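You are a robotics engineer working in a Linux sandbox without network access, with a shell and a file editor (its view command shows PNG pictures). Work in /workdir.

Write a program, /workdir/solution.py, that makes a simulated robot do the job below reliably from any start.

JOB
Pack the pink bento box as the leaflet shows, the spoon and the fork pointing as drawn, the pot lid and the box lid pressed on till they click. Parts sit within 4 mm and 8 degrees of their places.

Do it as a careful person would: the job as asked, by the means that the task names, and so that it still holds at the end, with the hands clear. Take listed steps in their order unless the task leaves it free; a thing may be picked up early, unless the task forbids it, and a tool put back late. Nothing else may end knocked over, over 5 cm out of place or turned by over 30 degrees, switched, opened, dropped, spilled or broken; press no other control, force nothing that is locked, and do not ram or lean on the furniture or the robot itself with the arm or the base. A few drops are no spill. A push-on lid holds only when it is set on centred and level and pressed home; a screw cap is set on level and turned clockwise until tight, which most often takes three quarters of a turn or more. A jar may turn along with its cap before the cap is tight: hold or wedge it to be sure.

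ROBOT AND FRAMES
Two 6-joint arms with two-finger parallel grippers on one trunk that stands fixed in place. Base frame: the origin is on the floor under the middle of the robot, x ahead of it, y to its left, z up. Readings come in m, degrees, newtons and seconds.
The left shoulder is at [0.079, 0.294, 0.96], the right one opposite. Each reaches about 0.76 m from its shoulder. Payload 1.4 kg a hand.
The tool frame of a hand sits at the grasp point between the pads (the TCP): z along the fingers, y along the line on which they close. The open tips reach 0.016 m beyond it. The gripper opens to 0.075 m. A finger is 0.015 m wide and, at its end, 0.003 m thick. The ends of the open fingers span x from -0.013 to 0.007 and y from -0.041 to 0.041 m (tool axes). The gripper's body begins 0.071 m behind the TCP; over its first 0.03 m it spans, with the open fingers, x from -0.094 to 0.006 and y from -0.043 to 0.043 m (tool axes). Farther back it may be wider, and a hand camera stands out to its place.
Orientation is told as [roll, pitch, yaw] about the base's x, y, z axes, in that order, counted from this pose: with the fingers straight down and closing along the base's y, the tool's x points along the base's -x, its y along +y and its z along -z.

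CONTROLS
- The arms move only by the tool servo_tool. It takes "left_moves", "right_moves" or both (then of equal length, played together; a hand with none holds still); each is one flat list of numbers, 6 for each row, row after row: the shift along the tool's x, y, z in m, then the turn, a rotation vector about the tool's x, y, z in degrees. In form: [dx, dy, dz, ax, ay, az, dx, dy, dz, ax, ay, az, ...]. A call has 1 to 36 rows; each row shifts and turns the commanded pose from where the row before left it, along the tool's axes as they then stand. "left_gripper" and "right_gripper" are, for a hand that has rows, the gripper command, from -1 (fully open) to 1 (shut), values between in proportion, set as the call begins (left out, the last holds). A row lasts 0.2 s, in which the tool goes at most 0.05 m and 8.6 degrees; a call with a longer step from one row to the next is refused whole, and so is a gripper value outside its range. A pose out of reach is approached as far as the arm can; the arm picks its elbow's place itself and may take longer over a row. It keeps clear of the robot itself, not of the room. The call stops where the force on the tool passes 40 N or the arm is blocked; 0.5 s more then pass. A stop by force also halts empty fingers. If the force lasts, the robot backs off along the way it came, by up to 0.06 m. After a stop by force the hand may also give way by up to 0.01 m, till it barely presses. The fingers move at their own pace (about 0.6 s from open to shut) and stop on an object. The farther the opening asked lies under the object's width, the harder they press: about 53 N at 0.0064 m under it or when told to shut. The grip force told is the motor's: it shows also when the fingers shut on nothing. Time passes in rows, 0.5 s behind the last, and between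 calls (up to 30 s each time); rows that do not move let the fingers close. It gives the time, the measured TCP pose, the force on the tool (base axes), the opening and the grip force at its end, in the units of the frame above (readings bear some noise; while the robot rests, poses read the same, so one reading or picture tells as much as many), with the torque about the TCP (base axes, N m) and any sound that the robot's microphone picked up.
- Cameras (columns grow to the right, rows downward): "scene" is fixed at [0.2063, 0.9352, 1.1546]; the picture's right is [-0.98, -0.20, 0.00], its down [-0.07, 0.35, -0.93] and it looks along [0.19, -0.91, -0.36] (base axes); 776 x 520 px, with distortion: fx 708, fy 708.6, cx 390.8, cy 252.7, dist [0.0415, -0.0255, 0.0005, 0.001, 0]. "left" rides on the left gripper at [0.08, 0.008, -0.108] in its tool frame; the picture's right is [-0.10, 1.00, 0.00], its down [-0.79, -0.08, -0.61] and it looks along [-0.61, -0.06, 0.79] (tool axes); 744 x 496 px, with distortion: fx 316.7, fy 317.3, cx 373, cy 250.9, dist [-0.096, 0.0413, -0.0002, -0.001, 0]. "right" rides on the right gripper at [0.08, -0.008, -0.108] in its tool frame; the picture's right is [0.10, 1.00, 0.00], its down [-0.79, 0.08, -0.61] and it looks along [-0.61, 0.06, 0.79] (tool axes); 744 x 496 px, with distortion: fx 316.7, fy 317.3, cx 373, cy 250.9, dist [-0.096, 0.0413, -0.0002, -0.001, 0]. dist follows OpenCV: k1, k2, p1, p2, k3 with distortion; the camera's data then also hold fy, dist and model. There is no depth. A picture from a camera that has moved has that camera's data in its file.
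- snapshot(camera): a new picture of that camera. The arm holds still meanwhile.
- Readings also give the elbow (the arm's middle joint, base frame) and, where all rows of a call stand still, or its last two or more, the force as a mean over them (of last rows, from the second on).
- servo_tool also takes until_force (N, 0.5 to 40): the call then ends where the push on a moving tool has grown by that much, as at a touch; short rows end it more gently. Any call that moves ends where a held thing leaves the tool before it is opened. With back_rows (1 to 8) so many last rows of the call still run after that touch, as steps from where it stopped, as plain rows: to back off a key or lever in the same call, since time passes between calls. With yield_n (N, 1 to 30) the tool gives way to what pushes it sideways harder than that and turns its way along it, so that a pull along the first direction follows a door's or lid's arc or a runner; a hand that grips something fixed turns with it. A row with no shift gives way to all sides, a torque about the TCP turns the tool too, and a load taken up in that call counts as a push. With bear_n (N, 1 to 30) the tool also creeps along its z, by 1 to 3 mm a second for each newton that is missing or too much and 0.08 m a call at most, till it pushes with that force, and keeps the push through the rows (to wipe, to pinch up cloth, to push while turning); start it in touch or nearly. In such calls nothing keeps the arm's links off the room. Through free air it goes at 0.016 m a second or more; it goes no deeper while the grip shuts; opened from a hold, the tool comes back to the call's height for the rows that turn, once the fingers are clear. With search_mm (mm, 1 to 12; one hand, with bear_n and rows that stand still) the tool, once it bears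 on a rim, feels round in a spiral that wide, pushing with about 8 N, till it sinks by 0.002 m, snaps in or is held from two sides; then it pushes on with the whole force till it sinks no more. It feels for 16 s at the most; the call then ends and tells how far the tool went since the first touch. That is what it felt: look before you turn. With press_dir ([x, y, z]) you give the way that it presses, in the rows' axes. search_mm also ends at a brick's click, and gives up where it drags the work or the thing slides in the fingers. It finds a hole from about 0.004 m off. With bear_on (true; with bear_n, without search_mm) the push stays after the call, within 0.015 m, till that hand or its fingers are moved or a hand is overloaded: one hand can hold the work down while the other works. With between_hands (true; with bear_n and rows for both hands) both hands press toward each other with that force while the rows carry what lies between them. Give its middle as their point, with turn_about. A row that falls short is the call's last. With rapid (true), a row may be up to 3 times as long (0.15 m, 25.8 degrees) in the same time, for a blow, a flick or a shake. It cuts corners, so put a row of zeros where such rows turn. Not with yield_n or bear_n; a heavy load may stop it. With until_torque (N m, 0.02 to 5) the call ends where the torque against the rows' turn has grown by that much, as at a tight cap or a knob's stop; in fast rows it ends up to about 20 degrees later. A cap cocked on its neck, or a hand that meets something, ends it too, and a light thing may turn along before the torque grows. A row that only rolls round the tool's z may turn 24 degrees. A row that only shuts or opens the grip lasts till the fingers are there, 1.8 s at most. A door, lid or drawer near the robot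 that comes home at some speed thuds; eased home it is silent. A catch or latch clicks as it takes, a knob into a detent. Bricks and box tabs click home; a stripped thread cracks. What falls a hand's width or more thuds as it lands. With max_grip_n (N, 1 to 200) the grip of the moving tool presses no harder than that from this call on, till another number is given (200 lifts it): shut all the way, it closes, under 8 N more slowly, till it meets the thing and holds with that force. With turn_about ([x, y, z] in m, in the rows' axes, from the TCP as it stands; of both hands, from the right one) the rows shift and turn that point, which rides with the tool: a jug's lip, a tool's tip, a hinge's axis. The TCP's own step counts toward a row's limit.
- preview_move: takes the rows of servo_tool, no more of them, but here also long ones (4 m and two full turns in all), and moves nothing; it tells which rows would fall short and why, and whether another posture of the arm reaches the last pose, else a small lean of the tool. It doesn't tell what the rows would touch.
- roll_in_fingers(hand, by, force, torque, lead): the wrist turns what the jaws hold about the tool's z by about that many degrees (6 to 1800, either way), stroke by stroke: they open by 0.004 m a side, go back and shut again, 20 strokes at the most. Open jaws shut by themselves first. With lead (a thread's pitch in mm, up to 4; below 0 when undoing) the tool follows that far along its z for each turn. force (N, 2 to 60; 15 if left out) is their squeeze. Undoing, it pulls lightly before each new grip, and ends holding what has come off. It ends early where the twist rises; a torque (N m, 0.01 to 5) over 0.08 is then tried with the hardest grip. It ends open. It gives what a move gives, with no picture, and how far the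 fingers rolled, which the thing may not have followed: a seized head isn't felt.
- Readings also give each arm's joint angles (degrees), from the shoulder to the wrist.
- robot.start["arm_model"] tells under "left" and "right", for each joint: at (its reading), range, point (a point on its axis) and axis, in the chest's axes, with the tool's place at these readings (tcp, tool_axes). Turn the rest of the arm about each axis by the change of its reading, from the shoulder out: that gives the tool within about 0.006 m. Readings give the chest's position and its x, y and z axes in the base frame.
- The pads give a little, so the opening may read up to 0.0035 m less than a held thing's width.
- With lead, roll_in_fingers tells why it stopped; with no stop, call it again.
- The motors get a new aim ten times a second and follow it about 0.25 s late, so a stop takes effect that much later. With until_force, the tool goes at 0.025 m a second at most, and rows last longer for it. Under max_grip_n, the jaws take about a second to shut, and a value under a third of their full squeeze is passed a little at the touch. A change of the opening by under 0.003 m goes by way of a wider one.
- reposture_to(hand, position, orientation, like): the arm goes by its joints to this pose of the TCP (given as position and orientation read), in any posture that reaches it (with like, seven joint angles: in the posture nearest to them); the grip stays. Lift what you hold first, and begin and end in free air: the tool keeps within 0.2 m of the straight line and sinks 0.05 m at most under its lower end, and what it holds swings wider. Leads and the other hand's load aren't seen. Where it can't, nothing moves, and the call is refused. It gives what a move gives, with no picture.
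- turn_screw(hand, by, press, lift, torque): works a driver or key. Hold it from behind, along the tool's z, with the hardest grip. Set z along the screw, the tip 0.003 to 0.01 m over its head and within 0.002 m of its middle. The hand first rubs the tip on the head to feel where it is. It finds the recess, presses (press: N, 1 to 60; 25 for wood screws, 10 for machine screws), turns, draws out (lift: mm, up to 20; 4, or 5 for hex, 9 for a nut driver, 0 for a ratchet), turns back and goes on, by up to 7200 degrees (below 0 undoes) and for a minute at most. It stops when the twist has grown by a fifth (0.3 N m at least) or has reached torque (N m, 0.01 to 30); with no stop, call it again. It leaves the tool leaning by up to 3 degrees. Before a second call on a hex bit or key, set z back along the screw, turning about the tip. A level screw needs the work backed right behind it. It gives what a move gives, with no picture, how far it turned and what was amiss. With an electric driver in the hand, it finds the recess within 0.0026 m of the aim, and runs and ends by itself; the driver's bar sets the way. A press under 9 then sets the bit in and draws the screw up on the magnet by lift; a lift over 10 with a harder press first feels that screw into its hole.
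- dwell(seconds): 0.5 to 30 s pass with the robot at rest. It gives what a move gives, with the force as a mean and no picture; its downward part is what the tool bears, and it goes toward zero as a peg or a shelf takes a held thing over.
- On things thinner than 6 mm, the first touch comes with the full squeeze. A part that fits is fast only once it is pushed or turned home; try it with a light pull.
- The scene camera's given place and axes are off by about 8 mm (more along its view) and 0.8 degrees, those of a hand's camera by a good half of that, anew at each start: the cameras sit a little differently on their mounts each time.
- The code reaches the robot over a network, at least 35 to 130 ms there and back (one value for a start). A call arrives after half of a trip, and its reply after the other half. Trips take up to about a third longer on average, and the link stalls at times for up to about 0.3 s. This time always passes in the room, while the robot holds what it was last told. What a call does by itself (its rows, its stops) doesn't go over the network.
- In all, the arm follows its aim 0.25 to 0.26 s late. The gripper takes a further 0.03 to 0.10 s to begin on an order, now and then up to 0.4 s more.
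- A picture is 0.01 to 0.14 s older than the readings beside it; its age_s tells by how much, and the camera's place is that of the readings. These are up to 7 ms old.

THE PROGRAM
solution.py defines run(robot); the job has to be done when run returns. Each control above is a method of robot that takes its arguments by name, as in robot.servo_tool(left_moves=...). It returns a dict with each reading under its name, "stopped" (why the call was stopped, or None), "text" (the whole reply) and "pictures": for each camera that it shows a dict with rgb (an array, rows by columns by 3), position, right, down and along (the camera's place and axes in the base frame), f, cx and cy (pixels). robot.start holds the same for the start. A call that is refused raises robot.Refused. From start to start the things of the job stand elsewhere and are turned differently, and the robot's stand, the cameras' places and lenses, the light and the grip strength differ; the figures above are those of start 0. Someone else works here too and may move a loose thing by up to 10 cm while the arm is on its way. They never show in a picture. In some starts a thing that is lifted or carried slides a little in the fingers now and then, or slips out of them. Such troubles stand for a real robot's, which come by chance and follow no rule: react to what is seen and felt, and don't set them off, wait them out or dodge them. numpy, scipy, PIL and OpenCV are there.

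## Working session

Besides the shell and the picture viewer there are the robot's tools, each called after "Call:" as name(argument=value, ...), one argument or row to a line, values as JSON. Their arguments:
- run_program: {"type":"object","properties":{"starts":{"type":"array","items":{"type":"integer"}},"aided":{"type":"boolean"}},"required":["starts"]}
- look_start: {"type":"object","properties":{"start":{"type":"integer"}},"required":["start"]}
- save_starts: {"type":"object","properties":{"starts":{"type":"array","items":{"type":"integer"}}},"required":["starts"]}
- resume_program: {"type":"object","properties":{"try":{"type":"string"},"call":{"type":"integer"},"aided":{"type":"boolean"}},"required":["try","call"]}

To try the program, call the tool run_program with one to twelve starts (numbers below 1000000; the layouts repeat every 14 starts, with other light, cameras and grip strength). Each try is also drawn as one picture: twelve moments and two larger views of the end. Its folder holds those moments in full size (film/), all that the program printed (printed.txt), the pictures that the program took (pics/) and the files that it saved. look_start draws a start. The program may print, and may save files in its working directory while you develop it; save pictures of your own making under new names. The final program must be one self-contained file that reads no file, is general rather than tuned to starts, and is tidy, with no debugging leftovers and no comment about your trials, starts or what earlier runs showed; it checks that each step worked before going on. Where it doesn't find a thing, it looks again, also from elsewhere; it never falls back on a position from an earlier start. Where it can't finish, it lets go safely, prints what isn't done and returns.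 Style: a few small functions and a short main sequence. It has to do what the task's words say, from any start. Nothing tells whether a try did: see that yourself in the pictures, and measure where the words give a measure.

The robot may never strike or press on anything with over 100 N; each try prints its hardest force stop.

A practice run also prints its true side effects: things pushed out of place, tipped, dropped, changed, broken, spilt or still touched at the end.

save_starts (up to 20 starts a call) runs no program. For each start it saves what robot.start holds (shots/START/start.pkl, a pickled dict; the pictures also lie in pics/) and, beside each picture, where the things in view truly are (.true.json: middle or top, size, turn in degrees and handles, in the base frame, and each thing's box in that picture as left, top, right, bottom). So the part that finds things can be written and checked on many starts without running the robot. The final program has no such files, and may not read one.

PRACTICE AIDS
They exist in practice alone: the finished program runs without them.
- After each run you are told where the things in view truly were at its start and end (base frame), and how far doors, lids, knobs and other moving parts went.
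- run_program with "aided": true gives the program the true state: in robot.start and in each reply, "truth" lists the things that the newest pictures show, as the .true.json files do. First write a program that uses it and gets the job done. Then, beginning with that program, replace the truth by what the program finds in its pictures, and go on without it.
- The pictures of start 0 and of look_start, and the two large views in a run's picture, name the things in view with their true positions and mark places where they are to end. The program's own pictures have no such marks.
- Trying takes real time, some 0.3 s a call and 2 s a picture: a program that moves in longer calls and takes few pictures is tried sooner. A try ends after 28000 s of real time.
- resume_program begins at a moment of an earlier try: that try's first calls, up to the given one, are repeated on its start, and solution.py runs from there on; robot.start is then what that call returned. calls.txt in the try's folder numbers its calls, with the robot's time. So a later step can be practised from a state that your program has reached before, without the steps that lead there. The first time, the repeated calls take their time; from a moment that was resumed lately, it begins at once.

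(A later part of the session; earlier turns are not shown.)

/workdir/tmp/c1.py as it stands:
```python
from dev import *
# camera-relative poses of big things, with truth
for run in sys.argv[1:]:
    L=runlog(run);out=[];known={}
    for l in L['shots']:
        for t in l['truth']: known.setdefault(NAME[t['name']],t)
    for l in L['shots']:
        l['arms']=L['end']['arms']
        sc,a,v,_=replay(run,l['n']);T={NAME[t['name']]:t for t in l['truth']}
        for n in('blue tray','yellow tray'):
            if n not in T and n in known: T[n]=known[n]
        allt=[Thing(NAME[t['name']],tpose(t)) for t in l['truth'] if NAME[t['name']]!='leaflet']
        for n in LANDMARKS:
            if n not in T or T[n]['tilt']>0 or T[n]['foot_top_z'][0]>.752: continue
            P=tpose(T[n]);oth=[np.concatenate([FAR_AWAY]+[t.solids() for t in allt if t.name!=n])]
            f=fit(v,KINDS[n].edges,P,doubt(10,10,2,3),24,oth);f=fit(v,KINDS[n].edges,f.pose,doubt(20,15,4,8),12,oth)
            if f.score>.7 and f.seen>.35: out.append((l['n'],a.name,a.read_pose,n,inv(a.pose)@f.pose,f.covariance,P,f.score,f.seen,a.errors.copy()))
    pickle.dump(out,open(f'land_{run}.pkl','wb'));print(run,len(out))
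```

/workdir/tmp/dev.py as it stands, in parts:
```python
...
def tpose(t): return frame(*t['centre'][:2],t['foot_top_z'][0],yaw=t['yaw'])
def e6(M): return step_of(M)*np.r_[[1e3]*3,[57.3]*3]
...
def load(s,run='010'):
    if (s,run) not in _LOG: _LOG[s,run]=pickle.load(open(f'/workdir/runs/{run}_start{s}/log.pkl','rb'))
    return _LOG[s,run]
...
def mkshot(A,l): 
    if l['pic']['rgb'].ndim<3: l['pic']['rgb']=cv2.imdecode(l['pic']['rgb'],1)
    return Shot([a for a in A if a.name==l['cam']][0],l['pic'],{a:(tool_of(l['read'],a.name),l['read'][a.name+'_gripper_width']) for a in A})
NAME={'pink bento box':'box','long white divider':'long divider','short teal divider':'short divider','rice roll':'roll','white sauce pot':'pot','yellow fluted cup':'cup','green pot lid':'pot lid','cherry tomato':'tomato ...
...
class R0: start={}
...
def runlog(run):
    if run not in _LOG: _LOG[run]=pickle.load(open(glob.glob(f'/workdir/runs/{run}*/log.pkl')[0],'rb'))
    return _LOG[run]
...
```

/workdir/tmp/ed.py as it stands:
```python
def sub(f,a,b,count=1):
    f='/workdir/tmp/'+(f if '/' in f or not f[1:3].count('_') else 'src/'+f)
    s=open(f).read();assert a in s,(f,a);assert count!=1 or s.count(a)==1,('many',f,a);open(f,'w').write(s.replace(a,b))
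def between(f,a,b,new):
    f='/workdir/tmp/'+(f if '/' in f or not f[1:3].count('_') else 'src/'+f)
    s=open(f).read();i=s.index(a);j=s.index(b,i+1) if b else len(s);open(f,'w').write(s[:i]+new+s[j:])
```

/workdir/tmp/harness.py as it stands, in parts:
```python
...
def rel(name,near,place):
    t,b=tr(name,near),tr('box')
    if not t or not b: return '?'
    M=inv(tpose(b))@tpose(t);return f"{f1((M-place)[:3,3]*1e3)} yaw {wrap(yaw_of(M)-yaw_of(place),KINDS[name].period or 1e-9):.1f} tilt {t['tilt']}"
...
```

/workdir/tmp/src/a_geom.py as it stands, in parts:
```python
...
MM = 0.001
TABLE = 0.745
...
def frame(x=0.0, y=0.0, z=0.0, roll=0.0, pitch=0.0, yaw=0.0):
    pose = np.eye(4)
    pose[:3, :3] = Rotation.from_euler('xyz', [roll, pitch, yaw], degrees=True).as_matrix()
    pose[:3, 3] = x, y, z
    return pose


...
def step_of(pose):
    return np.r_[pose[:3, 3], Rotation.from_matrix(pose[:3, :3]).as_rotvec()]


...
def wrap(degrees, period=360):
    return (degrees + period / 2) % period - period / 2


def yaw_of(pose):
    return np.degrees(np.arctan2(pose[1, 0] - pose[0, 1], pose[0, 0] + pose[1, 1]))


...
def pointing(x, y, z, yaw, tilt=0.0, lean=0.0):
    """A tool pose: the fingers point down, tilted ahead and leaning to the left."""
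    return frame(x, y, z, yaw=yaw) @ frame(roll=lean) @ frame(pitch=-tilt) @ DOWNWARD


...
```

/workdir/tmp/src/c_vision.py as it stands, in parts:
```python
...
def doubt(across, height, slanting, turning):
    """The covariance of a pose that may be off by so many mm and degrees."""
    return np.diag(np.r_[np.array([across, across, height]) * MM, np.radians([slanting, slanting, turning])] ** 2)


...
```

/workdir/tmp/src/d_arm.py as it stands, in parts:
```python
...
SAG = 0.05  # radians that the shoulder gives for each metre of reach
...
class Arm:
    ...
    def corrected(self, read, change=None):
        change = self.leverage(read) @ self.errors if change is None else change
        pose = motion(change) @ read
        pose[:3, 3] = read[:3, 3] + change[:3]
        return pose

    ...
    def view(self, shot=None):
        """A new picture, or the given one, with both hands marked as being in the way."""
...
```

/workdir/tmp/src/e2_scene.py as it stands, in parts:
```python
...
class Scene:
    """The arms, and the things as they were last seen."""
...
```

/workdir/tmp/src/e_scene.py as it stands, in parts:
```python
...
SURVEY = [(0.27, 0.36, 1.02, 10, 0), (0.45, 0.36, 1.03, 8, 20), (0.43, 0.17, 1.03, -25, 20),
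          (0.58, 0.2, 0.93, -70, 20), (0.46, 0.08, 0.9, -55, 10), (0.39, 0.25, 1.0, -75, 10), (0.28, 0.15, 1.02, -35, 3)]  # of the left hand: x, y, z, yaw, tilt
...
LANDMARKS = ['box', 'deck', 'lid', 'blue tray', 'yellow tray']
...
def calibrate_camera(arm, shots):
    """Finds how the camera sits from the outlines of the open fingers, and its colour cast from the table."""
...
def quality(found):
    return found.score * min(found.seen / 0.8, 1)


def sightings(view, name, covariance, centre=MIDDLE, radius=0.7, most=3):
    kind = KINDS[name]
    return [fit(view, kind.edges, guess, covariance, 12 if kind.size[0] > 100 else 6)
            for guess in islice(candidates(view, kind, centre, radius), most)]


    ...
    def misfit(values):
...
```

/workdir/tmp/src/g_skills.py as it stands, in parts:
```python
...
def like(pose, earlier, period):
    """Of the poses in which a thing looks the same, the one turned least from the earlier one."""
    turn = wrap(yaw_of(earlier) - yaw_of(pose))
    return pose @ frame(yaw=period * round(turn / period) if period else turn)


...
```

```bash
cd /workdir/tmp; export OMP_NUM_THREADS=1 OPENBLAS_NUM_THREADS=1; python -c "
from dev import *
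for r in('019_start16','019_start17','019_start19'):
    for m,e,g in runlog(r)['end']['arms']: print(r,np.degrees(e[:6]).round(1),(e[6:9]*1e3).round(1),e[9].round(3))
"; sed -n 1,200p /workdir/runs/019_start17/printed.txt | grep -v "\] go z[0-9.]* off" | cut -c1-170 | head -60
```

```text
019_start16 [ 0.  -0.1  0.2  0.3 -1.5 -0.7] [2.7 5.8 2.5] 0.044
019_start16 [ 0.2 -0.9 -0.1  0.1 -1.2 -0.7] [-0.2  2.3 -0.9] 0.055
019_start17 [ 0.7 -0.6  1.5 -4.8 -1.4  1.3] [-11.3   1.7   8.5] 0.043
019_start17 [  0.2  -2.    9.9 -10.3  -0.1  -0.4] [-1.  -1.5 37.2] 0.029
019_start19 [ 0.4  0.2 -2.8  3.7 -1.9 -0.2] [ 3.8  4.4 -7.1] 0.08
019_start19 [-0.2 -0.3 -5.2  7.9 -0.5  2.1] [  9.7   0.7 -21.2] 0.139
STOCK 18 leaflet 157/1, tomato 6, cup 13, short divider 8/1, long divider 9/0
== surveyed call 31 t=46 cpu=93
  plan tomato left 0.3 [ 343. -141.  768.  -60.   25.    0.] b57 -> 0.1 [415. 250. 772.  -0.  25.   0.] b110 
   [33] fit tomato 0.96/1.00 moved [-2.7 5.5 4.9 -0.1 -0.0 0.3] true [1.9 1.2 4.9 -0.1 -0.0 0.0] tilt 0
   [37] fit tomato 0.74/1.00 moved [1.1 1.0 -1.1 0.0 -0.0 -0.6] true [3.0 2.3 3.8 -0.1 -0.0 -0.0] tilt 0
   [40] gripped w 26.0 slid [1.5 0.0 0.7 0.0 0.3 0.0]
   [44] look 0.63/0.94 [0.5 0.2 -0.6 -0.0 -0.2 0.0] slid 0.64 true [0.0 3.9 2.3 -0.4 -0.3 0.0] tilt 2 off [-2.0 -1.1 32.3 -0.4 -0.3 0.1] F [-0.1 0.0 0.9] w 26.0
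   [48] look 0.59/0.93 [0.3 0.2 -0.3 -0.0 -0.1 0.0] slid 0.61 true [-0.7 3.1 2.6 -0.0 0.3 0.0] tilt 1 off [-0.7 0.1 24.6 -0.0 0.3 0.2] F [-1.1 0.9 -1.0] w 26.0
   [52] goT z0.0 off [1.6 0.2 2.1 -0.1 -0.4 0.2] F [-0.4 0.6 1.1] w 26.0
  plan box right 0.1 [429. -48. 805.  58.  20.   0.] b71 -> 0.0 [334. -59. 805.  90.  20.   0.] b93 
   [59] fit box 0.94/0.53 moved [4.6 11.4 4.0 -0.3 -0.6 -0.4] true [1.2 10.2 4.0 -0.3 -0.6 0.5] tilt 0
   [63] fit box 0.86/0.63 moved [3.2 4.0 2.0 -0.0 0.1 0.2] true [4.3 14.2 6.0 -0.3 -0.5 0.8] tilt 0
the box was not gripped
   [70] fit box 0.88/0.93 moved [-8.2 -17.0 5.5 -0.2 -0.4 -1.0] true [-5.6 -1.8 5.5 -0.2 -0.4 -0.2] tilt 0
  plan box right 0.1 [431. -46. 811.  57.  20.   0.] b70 -> 0.0 [334. -59. 805.  90.  20.   0.] b93 
   [72] fit box 0.94/0.55 moved [7.7 10.9 -1.2 -0.0 -0.2 0.2] true [2.1 9.0 4.3 -0.3 -0.6 0.0] tilt 0
   [76] fit box 0.85/0.64 moved [2.1 5.1 1.5 -0.2 0.1 0.2] true [4.2 14.2 5.8 -0.4 -0.5 0.2] tilt 0
   [79] gripped w 2.6 slid [1.0 0.0 1.3 -0.0 -0.0 -0.0]
   [83] look 0.74/0.60 [0.4 0.2 -1.3 -0.2 -2.0 0.3] slid 0.71 true [12.4 12.6 6.4 -1.8 -0.5 0.3] tilt 1 off [-0.7 -0.4 30.4 1.8 0.5 -0.7] F [0.0 0.8 -0.1] w 2.6
   [87] look 0.72/0.59 [-0.5 0.1 -2.9 -0.4 0.1 0.1] slid 0.70 true [12.3 16.0 10.6 2.3 0.0 -0.1] tilt 3 off [-0.3 -3.0 26.6 -2.3 -0.0 -0.1] F [0.8 0.6 -0.9] w 2.6
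   [91] goT z0.0 off [-0.2 -0.2 10.2 -0.0 0.2 -0.0] F [-2.4 -1.9 10.1] w 2.6
== step 0 long divider call 95 t=159 cpu=101
  plan long divider left 11.2 [673. 233. 782. -59.  50.   7.] b30 -> 2.3 [384. -35. 782.  -0.  50.   0.] b93 STOP
   [98] fit long divider 0.93/1.00 moved [-9.1 2.1 -1.6 0.3 -0.3 0.8] true [-1.8 -2.5 -1.6 0.3 -0.3 0.9] tilt 0
   [100] fit long divider 0.04/1.00 moved [-8.3 -2.2 2.6 -0.0 0.1 -1.1] true [-10.2 -4.8 1.0 0.3 -0.3 -0.2] tilt 0
   [100] fit long divider 0.80/0.87 moved [-2.3 -8.5 -13.0 -0.1 -1.1 -1.3] true [1.4 13.8 -14.6 -0.1 -1.1 1.7] tilt 0
   [100] fit long divider 0.75/0.79 moved [-23.1 -6.5 -8.8 -1.6 0.4 -2.8] true [17.1 16.7 -10.4 -1.6 0.3 0.2] tilt 0
   [100] fit long divider 0.03/0.82 moved [-0.2 -0.3 0.0 0.0 -0.0 -3.7] true [-45.2 -66.6 -1.6 0.0 -0.0 41.3] tilt 0
   [104] fit long divider 0.17/0.68 moved [-4.1 7.8 4.6 -0.0 0.7 -1.2] true [-1.7 7.5 -9.1 -0.1 -0.4 0.5] tilt 49
   [104] fit long divider 0.00/0.73 moved [0.0 0.0 0.0 0.0 0.0 -0.0] true [-7.5 -88.1 -13.6 0.0 0.0 51.0] tilt 49
   [104] fit long divider 0.09/0.86 moved [1.1 4.2 0.5 -0.0 -0.0 5.6] true [-34.5 -118.1 -13.1 -0.0 -0.0 62.6] tilt 49
   [104] fit long divider 0.00/0.44 moved [-0.4 4.0 0.0 -0.0 -0.0 -1.7] true [-20.4 9.4 -13.6 -0.0 -0.0 19.3] tilt 49
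the long divider is not where it was
   [107] fit long divider 0.58/1.00 moved [-0.9 2.4 -4.4 -0.8 -0.1 -3.8] true [1.2 4.2 -4.4 -0.8 -0.1 -0.1] tilt 90
   [107] fit long divider 0.57/1.00 moved [-0.3 -6.2 -3.5 -0.8 -0.0 0.7] true [1.8 5.0 -3.5 -0.8 -0.0 -0.3] tilt 90
   [107] fit long divider 0.45/0.78 moved [0.0 -5.5 -2.9 -0.7 0.1 0.8] true [-35.0 5.9 -2.9 -0.7 0.1 -0.2] tilt 90
   [107] fit long divider 0.39/0.67 moved [12.4 -4.3 -1.0 -0.3 -0.0 -0.5] true [51.5 6.5 -1.0 -0.3 -0.0 -1.5] tilt 90
  plan long divider left 10.3 [653. 228. 779. -61.  40.   8.] b31 -> 0.8 [385. -35. 784.  -0.  40.   0.] b85 STOP
   [109] fit long divider 0.36/1.00 moved [-0.7 1.1 -0.4 0.0 -0.0 0.1] true [0.5 5.3 -4.8 -0.8 -0.2 0.0] tilt 90
   [109] fit long divider 0.36/0.76 moved [-6.3 -5.5 0.5 0.0 -0.4 -10.3] true [11.8 21.1 -3.9 0.1 -0.4 0.7] tilt 90
   [109] fit long divider 0.29/0.78 moved [2.1 -12.8 1.8 0.1 -0.2 -10.4] true [60.6 23.2 -2.5 0.1 -0.2 0.6] tilt 90
   [109] fit long divider 0.20/0.74 moved [-2.2 1.3 0.8 0.0 -0.1 -10.5] true [-21.2 21.6 -3.5 0.0 -0.1 0.5] tilt 90
   [111] fit long divider 0.04/1.00 moved [3.5 6.3 -0.7 -0.0 -0.0 -2.4] true [4.7 10.4 -5.1 -0.8 -0.1 -2.5] tilt 90
   [111] fit long divider 0.29/0.83 moved [7.2 3.5 8.7 1.5 -0.1 6.7] true [15.3 39.6 4.4 1.5 -0.1 -0.3] tilt 90
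   [111] fit long divider 0.60/0.44 moved [18.5 4.0 8.1 1.6 0.2 0.8] true [74.7 39.0 3.7 1.7 0.2 -0.2] tilt 90
   [111] fit long divider 0.07/0.72 moved [-0.2 -11.9 1.1 0.0 0.1 0.7] true [-124.6 -45.3 -3.2 0.0 0.1 11.7] tilt 90
the long divider is not where it was
   [114] fit long divider 0.02/0.73 moved [-1.9 1.9 -0.2 -0.0 -0.0 -0.5] true [72.8 40.9 -0.2 -0.0 -0.0 -0.7] tilt 90
   [114] fit long divider 0.64/0.71 moved [3.5 -6.2 -2.9 -0.5 -0.1 1.1] true [3.7 5.4 -2.9 -0.5 -0.1 0.1] tilt 90
   [114] fit long divider 0.36/0.92 moved [-1.0 -2.2 -2.2 -0.5 -0.0 0.7] true [40.1 9.9 -2.2 -0.5 -0.0 5.7] tilt 90
   [114] fit long divider 0.00/0.64 moved [0.0 0.0 0.0 0.0 0.0 -0.0] true [166.5 51.4 0.0 0.0 0.0 -37.0] tilt 90
  plan long divider left 10.3 [652. 230. 781. -61.  40.   7.] b31 -> 0.8 [385. -35. 784.  -0.  40.   0.] b85 STOP
   [116] fit long divider 0.32/1.00 moved [2.1 1.3 -0.9 -0.0 -0.1 -0.0] true [5.8 6.7 -3.8 -0.5 -0.3 0.1] tilt 90
   [116] fit long divider 0.35/0.78 moved [-1.3 -5.7 0.7 0.0 -0.3 -10.7] true [12.0 21.7 -2.3 0.0 -0.3 0.3] tilt 90
   [116] fit long divider 0.20/0.63 moved [-8.9 1.9 0.9 -0.0 -0.2 -8.5] true [-32.6 20.8 -2.0 0.0 -0.2 2.5] tilt 90
   [116] fit long divider 0.03/1.00 moved [3.1 -14.1 2.7 0.1 0.0 2.3] true [-77.9 -49.0 -0.2 0.1 0.0 -4.7] tilt 90
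   [118] fit long divider 0.04/1.00 moved [2.2 5.2 -0.5 -0.0 -0.0 -2.1] true [5.9 10.6 -3.5 -0.5 -0.2 -2.0] tilt 90
   [118] fit long divider 0.36/0.86 moved [9.9 6.3 8.0 1.4 -0.1 0.8] true [13.7 39.4 5.1 1.4 -0.2 -0.2] tilt 90
   [118] fit long divider 0.63/0.45 moved [20.2 1.5 7.8 1.7 0.1 -5.1] true [75.1 39.1 4.9 1.7 0.2 -0.1] tilt 90
   [118] fit long divider 0.06/0.76 moved [-1.7 -6.8 0.3 -0.0 -0.0 -2.1] true [-49.6 -94.4 -2.6 0.0 -0.0 50.9] tilt 90
```

View /workdir/runs/019_start17/film.png

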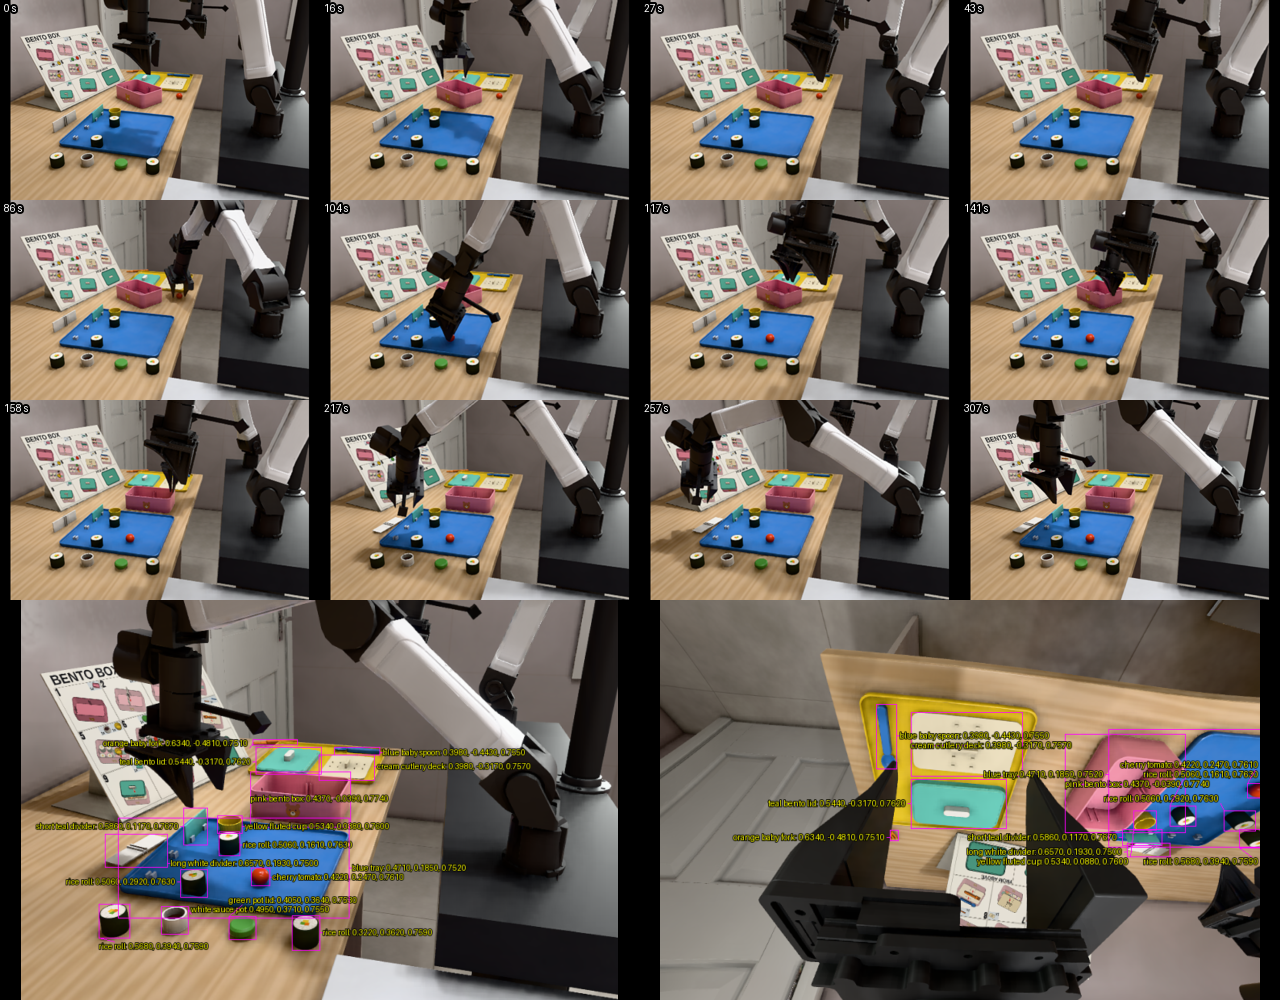

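```bash
cd /workdir/tmp; export OMP_NUM_THREADS=1 OPENBLAS_NUM_THREADS=1; cat > c4.py <<'E'
from dev import *
def surveyed(run):
    L=runlog(run);sc=Scene(R0);shots=[mkshot(sc.arms,l) for l in L['shots'][:2*len(SURVEY)]]
    for a in sc.arms: calibrate_camera(a,[s for s in shots if s.arm is a])
    return sc,shots,L['shots']
if __name__=='__main__':
  for run in sys.argv[1:]:
    sc,shots,L=surveyed(run)
    for shot,l in zip(shots,L):
        v=shot.arm.view(shot);T={NAME[t['name']]:t for x in L[:14] for t in x['truth']};o=[]
        for name in LANDMARKS:
            b=max(sightings(v,name,doubt(20,15,4,8),most=2),key=quality,default=None)
            if b and quality(b)>.68 and b.seen>.6: o.append(f"\n     {name} {b.score:.2f}/{b.seen:.2f} {e6(inv(like(tpose(T[name]),b.pose,180))@b.pose).round(1)}")
        print(l['n'],shot.arm.name,*o)
E
python c4.py 019_start17 | cut -c1-120
```

```text
3 left 
     box 0.78/0.73 [ 16.1   7.1 -18.4   2.1  -3.9   1.2] 
     blue tray 0.93/0.89 [ -1.   18.6 -18.3   4.4  -0.6   0.9]
5 left
7 left 
     box 0.79/1.00 [ 19.2  -3.9 -21.4   0.8  -4.4   1.4] 
     deck 1.00/1.00 [ 12.4   9.4 -20.2   3.7  -1.9   1. ] 
     lid 0.89/1.00 [ 19.4  11.6 -28.    4.4  -2.8   1.8]
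9 left 
     box 0.85/0.79 [ 50.3  19.  -37.4   3.6  -9.6   1.6]
11 left 
     box 0.82/0.91 [ 0.8 -8.6 -6.2 -0.4 -2.5  1.4]
13 left 
     box 0.70/1.00 [ 18.1  -2.9 -25.7   0.3  -4.3   1.6] 
     lid 0.75/0.90 [ 16.9  13.7 -30.7   5.3  -5.4   2.5]
15 left 
     box 0.83/1.00 [ 20.  -16.7 -24.4  -0.5  -4.    1. ] 
     blue tray 0.97/0.84 [25.6 10.7 -7.4  3.1 -3.3  0.8]
18 right 
     box 0.80/0.79 [11.3  1.1 -9.8  0.9 -2.8 -0.7] 
     deck 1.00/0.97 [ 4.4 12.7 -4.1  2.8 -0.9 -0.3] 
     lid 0.99/0.79 [  3.5  12.5 -12.5   1.7  -1.5   0.1] 
     yellow tray 0.87/0.87 [ 2.8 14.3 -8.   2.5 -2.2 -0.7]
20 right 
     lid 0.99/1.00 [  5.7  10.9 -11.6   1.8  -0.3  -0.3]
22 right 
     box 0.93/0.95 [  7.8   9.6 -10.5   1.4  -1.8   0.1] 
     blue tray 0.83/0.89 [-5.7 14.  -8.1  2.4  0.8 -0.5]
24 right 
     box 0.91/1.00 [ 24.1  21.7 -19.1   3.6  -5.4   0.2] 
     blue tray 0.84/0.81 [ -5.8  29.9 -18.3   6.4   0.8  -0.3]
26 right 
     box 0.90/0.88 [ 1.4  6.  -5.1  1.6 -1.7  0.3] 
     blue tray 0.95/0.86 [-4.2  3.5 -6.8  2.3  0.8 -0.2]
28 right 
     box 0.88/0.94 [  8.1   8.2 -10.4   1.2  -2.4   0.1] 
     blue tray 0.91/0.78 [-14.4  16.   -0.5   2.3   1.2  -1.1]
30 right 
     box 0.84/0.80 [  3.1  14.7 -12.4   2.   -1.3   0.1] 
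     deck 1.00/0.68 [-10.4  11.8  -2.8   2.2   1.   -0.3] 
     lid 0.99/1.00 [-10.5  12.3 -10.4   2.4   1.   -0.4] 
     blue tray 0.90/0.73 [ 19.2 -37.5  26.1  -2.4  -0.9  88.7]
```

```bash
cd /workdir/tmp; export OMP_NUM_THREADS=1 OPENBLAS_NUM_THREADS=1; python - <<'E'
from ed import *
between('e_scene.py',"def calibrate_arms(","    def misfit",'''Sighting = namedtuple('Sighting', 'name pose arm read leverage relative weight')


def landmarks(shots):
    """For each large thing, the good fits that agree with each other."""
    seen = {}
    for shot in shots:
        arm, view, read = shot.arm, shot.arm.view(shot), shot.hands[shot.arm][0]
        for name in LANDMARKS:
            best = max(sightings(view, name, doubt(20, 15, 4, 8), most=2), key=quality, default=None)
            if best and quality(best) > 0.68 and best.seen > 0.6:
                weight = np.linalg.cholesky(inv(4 * best.covariance + doubt(1, 1, 0.25, 0.25))).T
                seen.setdefault(name, []).append(
                    Sighting(name, best.pose, arm, read, arm.leverage(read), inv(arm.corrected(read)) @ best.pose, weight))
    return {name: max(([b for b in group if norm((a.pose - b.pose)[:2, 3]) < 0.06
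                        and abs(wrap(yaw_of(a.pose) - yaw_of(b.pose), 180)) < 12] for a in group), key=len)
            for name, group in seen.items()}


def calibrate_arms(arms, shots):
    """Finds the joints' errors with which the large things lie level and alike in all pictures."""
    seen = landmarks(shots)

''')
between('e_scene.py',"    def misfit",None,'''    def misfit(values):
        errors, misses = dict(zip(arms, values[:20].reshape(2, 10))), []
        for name, (x, y, turn) in zip(seen, values[20:].reshape(-1, 3)):
            pose = frame(x, y, TABLE + 4 * MM * (name in ('deck', 'lid')), yaw=np.degrees(turn))
            for _, _, arm, read, leverage, relative, weight in seen[name]:
                miss = inv(arm.corrected(read, leverage @ errors[arm]) @ relative) @ pose
                misses.append(weight @ step_of(miss if miss[0, 0] > 0 else miss @ frame(yaw=180)))
        misses = np.concatenate(misses)
        priors = [np.r_[error[:6] / np.radians([0.5, 0.5, 0.7, 4, 3, 3]), resting[arm] @ error / (2.5 * MM), 3 * error[9] / SAG - 3]
                  for arm, error in errors.items()]
        return np.concatenate([misses / (1 + (misses / 2) ** 2) ** 0.3, *priors])

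    resting = {arm: arm.leverage(pointing(0.3, arm.base[1], 0.97, 0))[:3] for arm in arms}
    places = [np.r_[group[0].pose[:2, 3], np.radians(yaw_of(group[0].pose))] for group in seen.values()]
    values = least_squares(misfit, np.concatenate([arm.errors for arm in arms] + places), x_scale=0.01, max_nfev=25).x
    for arm, errors in zip(arms, values[:20].reshape(2, 10)):
        arm.errors = errors
''')
E
python c1.py 019_start16 019_start17 019_start19
cat > c5.py <<'E'
from c4 import *
for run in sys.argv[1:]:
    sc,shots,L=surveyed(run);D=pickle.load(open(f'land_{run}.pkl','rb'))
    for k in range(2):
        t0=time.time();calibrate_arms(sc.arms,shots)
        for a in sc.arms:
            e=a.errors;M=np.array([np.r_[(a.corrected(read)@rel-P)[:3,3]*1e3,np.degrees(step_of(a.corrected(read)@rel@inv(P))[3:])] for n,h,read,name,rel,cov,P,s,seen,_ in D if h==a.name and n>32 and s>.8 and seen>.5 and norm(rel[:3,3])<.2 and 'tray' not in name])
            print(run,k,a.name[0],np.degrees(e[:6]).round(1),(e[6:9]*1e3).round(1),e[9].round(3),len(M),M.mean(0).round(1),M.std(0).round(1)[:3],round(time.time()-t0))
E
python c5.py 019_start16 019_start17 019_start19
```

```text
019_start16 231
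019_start17 96
019_start19 293
019_start16 0 l [ 0.  -0.2  0.1  0.5 -1.5 -0.7] [3.  5.8 1.6] 0.047 18 [-3.2 -0.7  1.4 -0.6  0.3 -0.3] [0.7 1.1 0.8] 13
019_start16 0 r [ 0.2 -0.8 -0.1  0.1 -1.1 -0.7] [-0.4  2.4 -0.6] 0.053 18 [-0.4  0.1  1.   0.2  0.6 -0. ] [1.1 1.8 1.6] 13
019_start16 1 l [-0.  -0.2  0.1  0.4 -1.5 -0.7] [2.9 6.  1.7] 0.046 18 [-3.3 -0.7  1.4 -0.6  0.3 -0.3] [0.7 1.1 0.8] 13
019_start16 1 r [ 0.2 -0.7 -0.1  0.1 -1.1 -0.7] [-0.4  2.2 -0.5] 0.053 18 [-0.3 -0.1  1.   0.2  0.6 -0. ] [1.1 1.8 1.6] 13
019_start17 0 l [ 0.4 -0.4  0.2 -3.7 -1.4  1.3] [-13.7   2.9   3.2] 0.051 2 [-1.1  0.5  5.  -0.4  0.7 -0.2] [0.7 0.5 0.2] 11
019_start17 0 r [-0.1 -0.6  1.  -2.8 -0.2 -0.4] [-8.  -0.3  6.3] 0.059 5 [-1.7 -1.5 -0.9  0.4  0.5 -0. ] [0.4 1.  0.3] 11
019_start17 1 l [ 0.4 -0.5  0.3 -3.7 -1.4  1.3] [-13.1   2.8   3.6] 0.044 2 [-0.9  0.4  6.2 -0.5  0.6 -0.2] [0.7 0.5 0.2] 13
019_start17 1 r [-0.1 -0.6  0.7 -2.5 -0.3 -0.3] [-8.5 -0.1  5. ] 0.073 5 [-2.1 -1.2 -2.   0.3  0.5 -0.1] [0.3 1.2 0.4] 13
019_start19 0 l [ 0.4 -0.2 -0.4  1.7 -2.  -0.1] [6.3 5.  1. ] 0.046 17 [-3.  -0.5  0.8 -0.7  0.6  0.1] [1.4 1.7 1.1] 14
019_start19 0 r [-0.1 -0.4 -0.9  4.  -0.5  2. ] [12.4 -0.7 -3.7] 0.059 19 [-0.5 -1.2 -0.3 -0.2  0.7 -0. ] [1.2 2.2 1.8] 14
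019_start19 1 l [ 0.4 -0.2 -0.4  1.7 -2.  -0.1] [6.3 5.2 1. ] 0.046 17 [-3.3 -0.5  0.8 -0.7  0.6  0. ] [1.4 1.7 1.1] 14
019_start19 1 r [-0.1 -0.6 -0.9  4.2 -0.5  2.1] [13.  -0.9 -5.1] 0.061 19 [ 0.  -1.1 -0.4 -0.1  0.7 -0. ] [1.3 2.1 1.7] 14
```

```bash
cd /workdir/tmp; ls -la src; wc -l src/*; cat build.py; cat src/h_main.py
```

```text
total 92
drwxr-xr-x 2 agent agent  4096 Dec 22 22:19 .
drwxr-xr-x 4 agent agent  4096 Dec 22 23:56 ..
-rw-r--r-- 1 agent agent  4223 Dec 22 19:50 a_geom.py
-rw-r--r-- 1 agent agent  2875 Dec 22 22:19 b2_arm.py
-rw-r--r-- 1 agent agent  5031 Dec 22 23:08 b_shapes.py
-rw-r--r-- 1 agent agent  9753 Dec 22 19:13 c_vision.py
-rw-r--r-- 1 agent agent  7130 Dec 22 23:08 d_arm.py
-rw-r--r-- 1 agent agent  4483 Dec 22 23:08 e2_scene.py
-rw-r--r-- 1 agent agent  4376 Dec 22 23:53 e_scene.py
-rw-r--r-- 1 agent agent  6215 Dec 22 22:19 f_plan.py
-rw-r--r-- 1 agent agent 10740 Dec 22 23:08 g_skills.py
-rw-r--r-- 1 agent agent  4159 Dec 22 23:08 h_main.py
  123 src/a_geom.py
   50 src/b2_arm.py
   96 src/b_shapes.py
  182 src/c_vision.py
  153 src/d_arm.py
   95 src/e2_scene.py
   77 src/e_scene.py
  116 src/f_plan.py
  274 src/g_skills.py
   98 src/h_main.py
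 1264 total
import sys,glob
src=''.join(open(f).read() for f in sorted(glob.glob('/workdir/tmp/src/[a-h]*_*.py')))
if len(sys.argv)>1:
    src+='\n\n'+open('/workdir/tmp/harness.py').read()+''.join(open('/workdir/tmp/'+f).read() for f in sys.argv[1:])
compile(src,'solution.py','exec');open('/workdir/solution.py','w').write(src);print(len(src.splitlines()),'lines')


# ---------------------------------------------------------------- the job

Step = namedtuple('Step', 'name x y z yaw set_down')  # the place in the box as the leaflet shows it
STEPS = [
    Step('long divider', 0, 0, 4, 90, slot_long),
    Step('short divider', 43.3, 0, 4, 0, slot_short),
    *[Step('roll', x, y, 4, 0, lay) for x, y in product((-22.4, -63.4), (27.4, -27.4))],
    Step('pot', 43.3, 28.3, 4, 0, lay),
    Step('cup', 43.3, -28.3, 4, 0, lay),
    Step('pot lid', 43.3, 28.3, 18, 0, cap_pot),
    Step('tomato', 43.3, -28.3, 9, 0, lay),
    Step('deck', 0, 0, 39, 0, nest_deck),
    Step('fork', 0, -30, 42, 0, lay_cutlery),
    Step('spoon', 0, 30, 42, 0, lay_cutlery),
    Step('lid', 0, 0, 49, 0, close_box),
]
STATION = (0.4, 0.0)


def place_of(step):
    return frame(step.x * MM, step.y * MM, step.z * MM, yaw=step.yaw)


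def survey(scene):
    shots = scene.tour(SURVEY)
    for arm in scene.arms:
        calibrate_camera(arm, [shot for shot in shots if shot.arm is arm])
    for _ in range(2):
        calibrate_arms(scene.arms, shots)
    scene.orient_box(scene.take_stock(shots))


def search(scene, thing):
    """Looks for a thing round about where it was last seen."""
    point = thing.pose[:3, 3]
    thing.pose = scene.standing(thing.pose)
    for height, arm in product((0.135, 0.22), sorted(scene.arms, key=lambda arm: norm(arm.base - point))):
        if norm((arm.base - point)[:2]) < 0.75 and spot(scene, view_from_above(arm, point, height), thing):
            return
    raise Trouble(f'the {thing.name} is nowhere to be seen')


def bring(scene, thing, place, set_down, box=None):
    """Brings a thing to a place, by way of a stop where one grip will not do for both."""
    for _ in range(6):
        move, stop = plan(scene, thing, box.pose @ place if box else place)
        try:
            if stop is None:
                return set_down(Carry(scene, thing, move, place, box))
            lay(Carry(scene, thing, move, stop))
        except Trouble as trouble:
            print(trouble)
            if holds(move.pick.arm, thing) and move.pick.arm.reading('gripper_force') > 3:
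                raise
            move.pick.arm.follow(raised(move.pick.arm.pose, HOVER))
            search(scene, thing)
    raise Trouble(f'the {thing.name} could not be moved')


def station_box(scene):
    """Sets the box lengthwise before the robot, where both arms are steady; small things there go aside."""
    box = scene.box
    small = [thing for thing in scene.things if thing.kind.size[1] < 50 and thing.name in HOLDS and 'divider' not in thing.name]
    station = Thing('box', free_pose(scene, box, [180, 165, 195], STATION, small))
    for thing in small:
        if gap(np.array([block(176, 116, 18, -9, 58)]) @ inv(station.pose), thing.corners()).min() < 0.02:
            scene.things.append(station)
            aside = free_pose(scene, thing, [0] if thing.kind.period else [yaw_of(thing.pose)],
                              (0.42, -0.25 if thing.kind.period else 0.25))
            scene.things.remove(station)
            bring(scene, thing, aside, lay)
    bring(scene, box, station.pose, lay)


def inspect(scene, thing, place):
    """Tells whether the thing sits at its place in the box."""
    box = scene.box
    view = view_from_above(min(scene.arms, key=lambda arm: arm.pose[2, 3]), box.pose[:3, 3])
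    thing.pose = box.pose @ place
    spot(scene, view, box)
    found = refit(scene, view, thing, doubt(3, 0.3, 0.4, 3), box.pose @ place)
    thing.pose = like(found.pose, box.pose @ place, thing.kind.period)
    miss = step_of(inv(box.pose @ place) @ thing.pose)
    return found.score > 0.5 and norm(miss[:2]) < 3 * MM and norm(miss[3:]) < np.radians(6)


def pack(scene, step, packed):
    box, place = scene.box, place_of(step)
    thing = min((thing for thing in scene.named(step.name) if thing not in packed),
                key=lambda thing: norm((thing.pose - box.pose)[:3, 3]))
    bring(scene, thing, place, step.set_down, box)
    ok = inspect(scene, thing, place)
    packed[thing] = place
    for other, place in packed.items():
        other.pose = box.pose @ place
    return ok
```

```bash
cd /workdir/tmp; cat src/g_skills.py
```

```text
# ---------------------------------------------------------------- looking and picking up

STILL = np.zeros(6)
PADS = frame(z=0.008)


def refit(scene, view, thing, covariance, guess=None, reach=12):
    guess = thing.pose if guess is None else guess
    return fit(view, thing.kind.edges, guess, covariance, reach, [scene.solids(guess[:3, 3], 0.15, thing)])


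def like(pose, earlier, period):
    """Of the poses in which a thing looks the same, the one turned least from the earlier one."""
    turn = wrap(yaw_of(earlier) - yaw_of(pose))
    return pose @ frame(yaw=period * round(turn / period) if period else turn)


def spot(scene, view, thing):
    """Finds a loose thing where it was last seen, or round about; tells whether it did."""
    loosely = prior = doubt(6, 2, 0.5, 4)
    if 'divider' in thing.name and abs(unit((inv(thing.pose) @ view.pose)[:3, 3])[1]) < 0.25:
        prior = loosely * np.diag([1e-4, 1, 1e-3, 1, 1e-2, 1])  # seen edge-on, it only shows how it lies across
    best = refit(scene, view, thing, prior, reach=24 if thing.kind.size[1] > 100 else 12)
    if best.score < 0.6 or best.seen < 0.25:
        view.hide(scene.named('leaflet')[0].corners())
        guesses = (guess for guess in candidates(view, thing.kind, thing.pose[:3, 3], 0.14) if scene.vacant(guess, thing))
        for found in [refit(scene, view, thing, loosely, guess) for guess in islice(guesses, 3)]:
            if found.seen > 0.4 and found.score > max(best.score * (best.seen > 0.25) + 0.1, 0.6):
                best = found
    if best.score > 0.4 and best.seen > 0.25:
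        thing.pose = like(best.pose, thing.pose, thing.kind.period)
        return True
    return False


def view_from_above(arm, point, height=0.135):
    arm.other.park()
    heading = np.degrees(np.arctan2(*(point - arm.base)[1::-1]))
    arm.travel(arm.drawn_in(pointing(*point[:2], TABLE + height, heading, 5)), opening=OPEN)
    return arm.view()


def holds(arm, thing):
    width = HOLDS[thing.name].width * MM
    return max(width - 6 * MM, 0.3 * width) < arm.opening < width + 3 * MM


def pick(scene, thing, way):
    """Grips the thing; gives its pose in the tool's frame."""
    arm, grasp, planned = way.arm, way.turn @ way.grasp, thing.pose
    arm.other.park()
    if 'divider' in thing.name:
        sides = [raised(planned @ frame(y=y) @ grasp, HOVER + 0.02) for y in (0.09, -0.09)]
        arm.travel(min(sides, key=lambda tool: norm(tool[:3, 3] - arm.base)), opening=way.opening)
        spot(scene, arm.view(), thing)
        arm.follow(raised(planned @ grasp, HOVER))
    else:
        arm.travel(raised(planned @ grasp, HOVER), opening=way.opening)
    for heights, leeway in (((35, 20, 8), 0.02), ((3, 0), 0.008)):
        seen = spot(scene, arm.view(), thing)
        if not seen or norm(step_of(inv(planned) @ thing.pose) / [leeway, leeway, 1, 1, 1, 0.3]) > 1:
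            raise Trouble(f'the {thing.name} is not where it was')
        planned = thing.pose
        for height in heights:
            arm.follow(raised(planned @ grasp, height * MM), touching=height < 5)
    slid = step_of(inv(arm.pose) @ planned @ grasp) * [1, 0, 1, 0, 1, 0]
    arm.send([STILL] * 2, 0, max_grip_n=HOLDS[thing.name].force)
    if not holds(arm, thing):
        arm.send([STILL] * 2, way.opening)
        raise Trouble(f'the {thing.name} was not gripped')
    return motion(slid) @ inv(way.grasp)


# ---------------------------------------------------------------- carrying

RIM = 0.058
SLIDES = [np.diag(np.r_[np.array([shift, 0.4, shift]) * MM, np.radians([0.4, turn, 0.4])] ** 2)
          for shift, turn in ((1.2, 1), (6, 10))]  # how a thing may sit off in the fingers: as gripped, or slid


class Carry:
    """A thing in a hand on its way to a place, which is given in the frame of the box or else of the base.

    Offsets from the place are in mm and degrees, along and about the axes of that frame.
    """

    def __init__(self, scene, thing, move, place, box=None):
        self.scene, self.thing, self.box = scene, thing, box
        self.arm, self.opening, self.place = move.pick.arm, move.place.opening, place @ move.place.turn
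        self.gripped = self.held = pick(scene, thing, move.pick)
        for height in (0.015, HOVER - 0.015):
            self.check(self.arm.follow(raised(self.arm.pose, height), stride=0.015))

    @property
    def goal(self):
        return self.box.pose @ self.place if self.box else self.place

    @property
    def axes(self):
        axes = self.box.pose.copy() if self.box else np.eye(4)
        axes[:3, 3] = self.goal[:3, 3]
        return axes

    @property
    def offset(self):
        step = step_of(inv(self.axes) @ self.arm.pose @ self.held @ inv(self.goal) @ self.axes)
        return np.r_[step[:3] / MM, np.degrees(step[3:])]

    def tool(self, x=0, y=0, z=0, **angles):
        return self.axes @ frame(x * MM, y * MM, z * MM, **angles) @ inv(self.axes) @ self.goal @ inv(self.held)

    def check(self, done):
        self.thing.pose = self.arm.pose @ self.held
        if not holds(self.arm, self.thing):
            raise Trouble(f'the {self.thing.name} slipped out')
        return done

    def go(self, touching=False, push=0, **offset):
        return self.check(self.arm.follow(self.tool(**offset), stride=0.015, touching=touching, push=push))

    def lower(self, *heights, **offset):
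        for height in heights:
            self.go(z=height, **offset)

    def look(self, first=False):
        """Measures how the thing sits in the hand, and where the box is."""
        view, thing, tool = self.arm.view(), self.thing, self.arm.pose
        in_pads = inv(PADS) @ self.gripped
        edges = [edge._replace(corners=apply(in_pads, edge.corners)) for edge in thing.kind.edges]
        others = [self.scene.solids(tool[:3, 3], 0.15, thing)]
        firm, slid = (fit(view, edges, tool @ PADS, prior, reach, others) for prior, reach in zip(SLIDES, (6, 24)))
        if slid.score > firm.score + 0.15:
            self.gripped = self.held = inv(tool) @ slid.pose @ in_pads
        elif firm.score > 0.4:
            self.held = inv(tool) @ firm.pose @ in_pads
        thing.pose = tool @ self.held
        if self.box and first:
            spot(self.scene, view, self.box)
        elif self.box:
            self.box.pose = refit(self.scene, view, self.box, doubt(2, 1.5, 0.5, 1)).pose
        return view

    def arrive(self, **offset):
        height = (RIM - self.place[2, 3]) / MM + 15 if self.box else 30
        self.check(self.arm.travel(self.tool(z=height, **offset)))
        self.look(first=True)
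        return height

    def release(self):
        self.arm.follow(self.arm.pose, touching=True)
        self.thing.pose = self.goal
        self.arm.send([STILL] * 2, self.opening)
        self.arm.follow(raised(self.arm.pose, 0.02), stride=0.01)
        self.arm.follow(raised(self.arm.pose, HOVER - 0.02))


# ---------------------------------------------------------------- setting down

NUDGES = (0, 0, 1.5, -1.5, 0, 3, -3, 0)


def lay(carry):
    height = carry.arrive()
    carry.lower(*np.linspace(height - 5, 25, 3))
    carry.look()
    carry.lower(17, 10, 5)
    carry.go(touching=True, z=0)
    carry.release()


def slot(carry, across, height):
    """Lowers a thing between ribs or pegs of this height. Across them lies the box's x (0) or y (1)."""
    for nudge in NUDGES:
        carry.go(z=height + 13, **dict(zip('xy', carry.offset[:2] * [across, 1 - across])))
        carry.look()
        aim = dict(zip('xy', np.where(np.arange(2) == across, nudge, carry.offset[:2])))
        carry.lower(height + 8, height + 4, **aim)
        if abs(carry.offset[across] - nudge) < 1.2:
            carry.go(touching=True, z=height - 7, **aim)
            carry.look()
            if carry.offset[2] < height - 3 and abs(carry.offset[across]) < 3:
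                for z in (height / 2, 2, -3):
                    carry.go(touching=True, z=z, **dict(zip('xy', carry.offset[:2])))
                return carry.release()
    raise Trouble(f'the {carry.thing.name} does not go in')


def slot_long(carry):
    height = carry.arrive(yaw=25)
    carry.lower(height - 5, height - 11, 48, yaw=25)
    carry.go(touching=True, z=47, yaw=10)
    carry.go(touching=True, z=47)
    slot(carry, 0, 35)


def slot_short(carry):
    height = carry.arrive(x=-7)
    carry.lower(height - 5, height - 11, 48, x=-7)
    carry.go(touching=True, z=47, x=2.5)
    slot(carry, 1, 35)


def lay_cutlery(carry):
    height = carry.arrive()
    carry.go(z=height - 6)
    slot(carry, 1, 6)


def clicked(arm):
    return any(sound in arm.state['text'] for sound in ('click', 'snap'))


def press_home(carry, forces):
    for force in forces:
        carry.go(push=force, **dict(zip('xyz', carry.offset)))
        if clicked(carry.arm):
            return True
    return False


def cap_pot(carry):
    height = carry.arrive()
    pot = carry.scene.named('pot')[0]
    for nudge in NUDGES:
        carry.lower(height - 5, 25)
        pot.pose = refit(carry.scene, carry.look(), pot, doubt(2, 0.3, 0.3, 1), carry.box.pose @ frame(*carry.place[:2, 3], 0.004)).pose
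        carry.place[:2, 3] = (inv(carry.box.pose) @ pot.pose)[:2, 3]
        ahead = unit((inv(carry.axes) @ carry.arm.pose)[:2, 0])
        aim = dict(zip('xy', nudge * ahead))
        carry.lower(18, 13, 9, **aim)
        carry.go(touching=True, z=0, **aim)
        if press_home(carry, (5, 9, 14)):
            return carry.release()
    raise Trouble('the pot lid does not click')


def hook_in(carry, height, side):
    """Brings one corner in first, from inside (1) or outside (-1) the wall, and lays the rest level against it."""
    x, y = np.sign(apply(inv(carry.axes), carry.arm.base)[:2])

    def stage(z, shift, tilt, touching=True):
        carry.go(touching, x=x * side * shift, y=y * side * shift, z=z, roll=-y * 7 * tilt, pitch=x * 5 * tilt)

    stage(height + 25, -3.5, 1, False)
    stage(height + 17, -3.5, 1, False)
    stage(height + 4, -3.5, 1)
    stage(height + 3, 3, 1)
    stage(height - 3, 4.5, 0.5)
    stage(height - 9, 6, 0)


def nest_deck(carry):
    carry.check(carry.arm.travel(carry.tool(z=50)))
    for _ in range(4):
        carry.look()
        hook_in(carry, 19, 1)
        carry.go(touching=True, z=-2, **dict(zip('xy', carry.offset)))
        if carry.offset[2] < 4:
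            return carry.release()
        carry.go(z=50)
    raise Trouble('the deck does not go in')


def close_box(carry):
    carry.check(carry.arm.travel(carry.tool(z=40)))
    for _ in range(4):
        carry.look()
        hook_in(carry, 9, -1)
        if press_home(carry, (5, 12, 20, 28)):
            return carry.release()
        carry.go(z=40)
    raise Trouble('the lid does not click')
```

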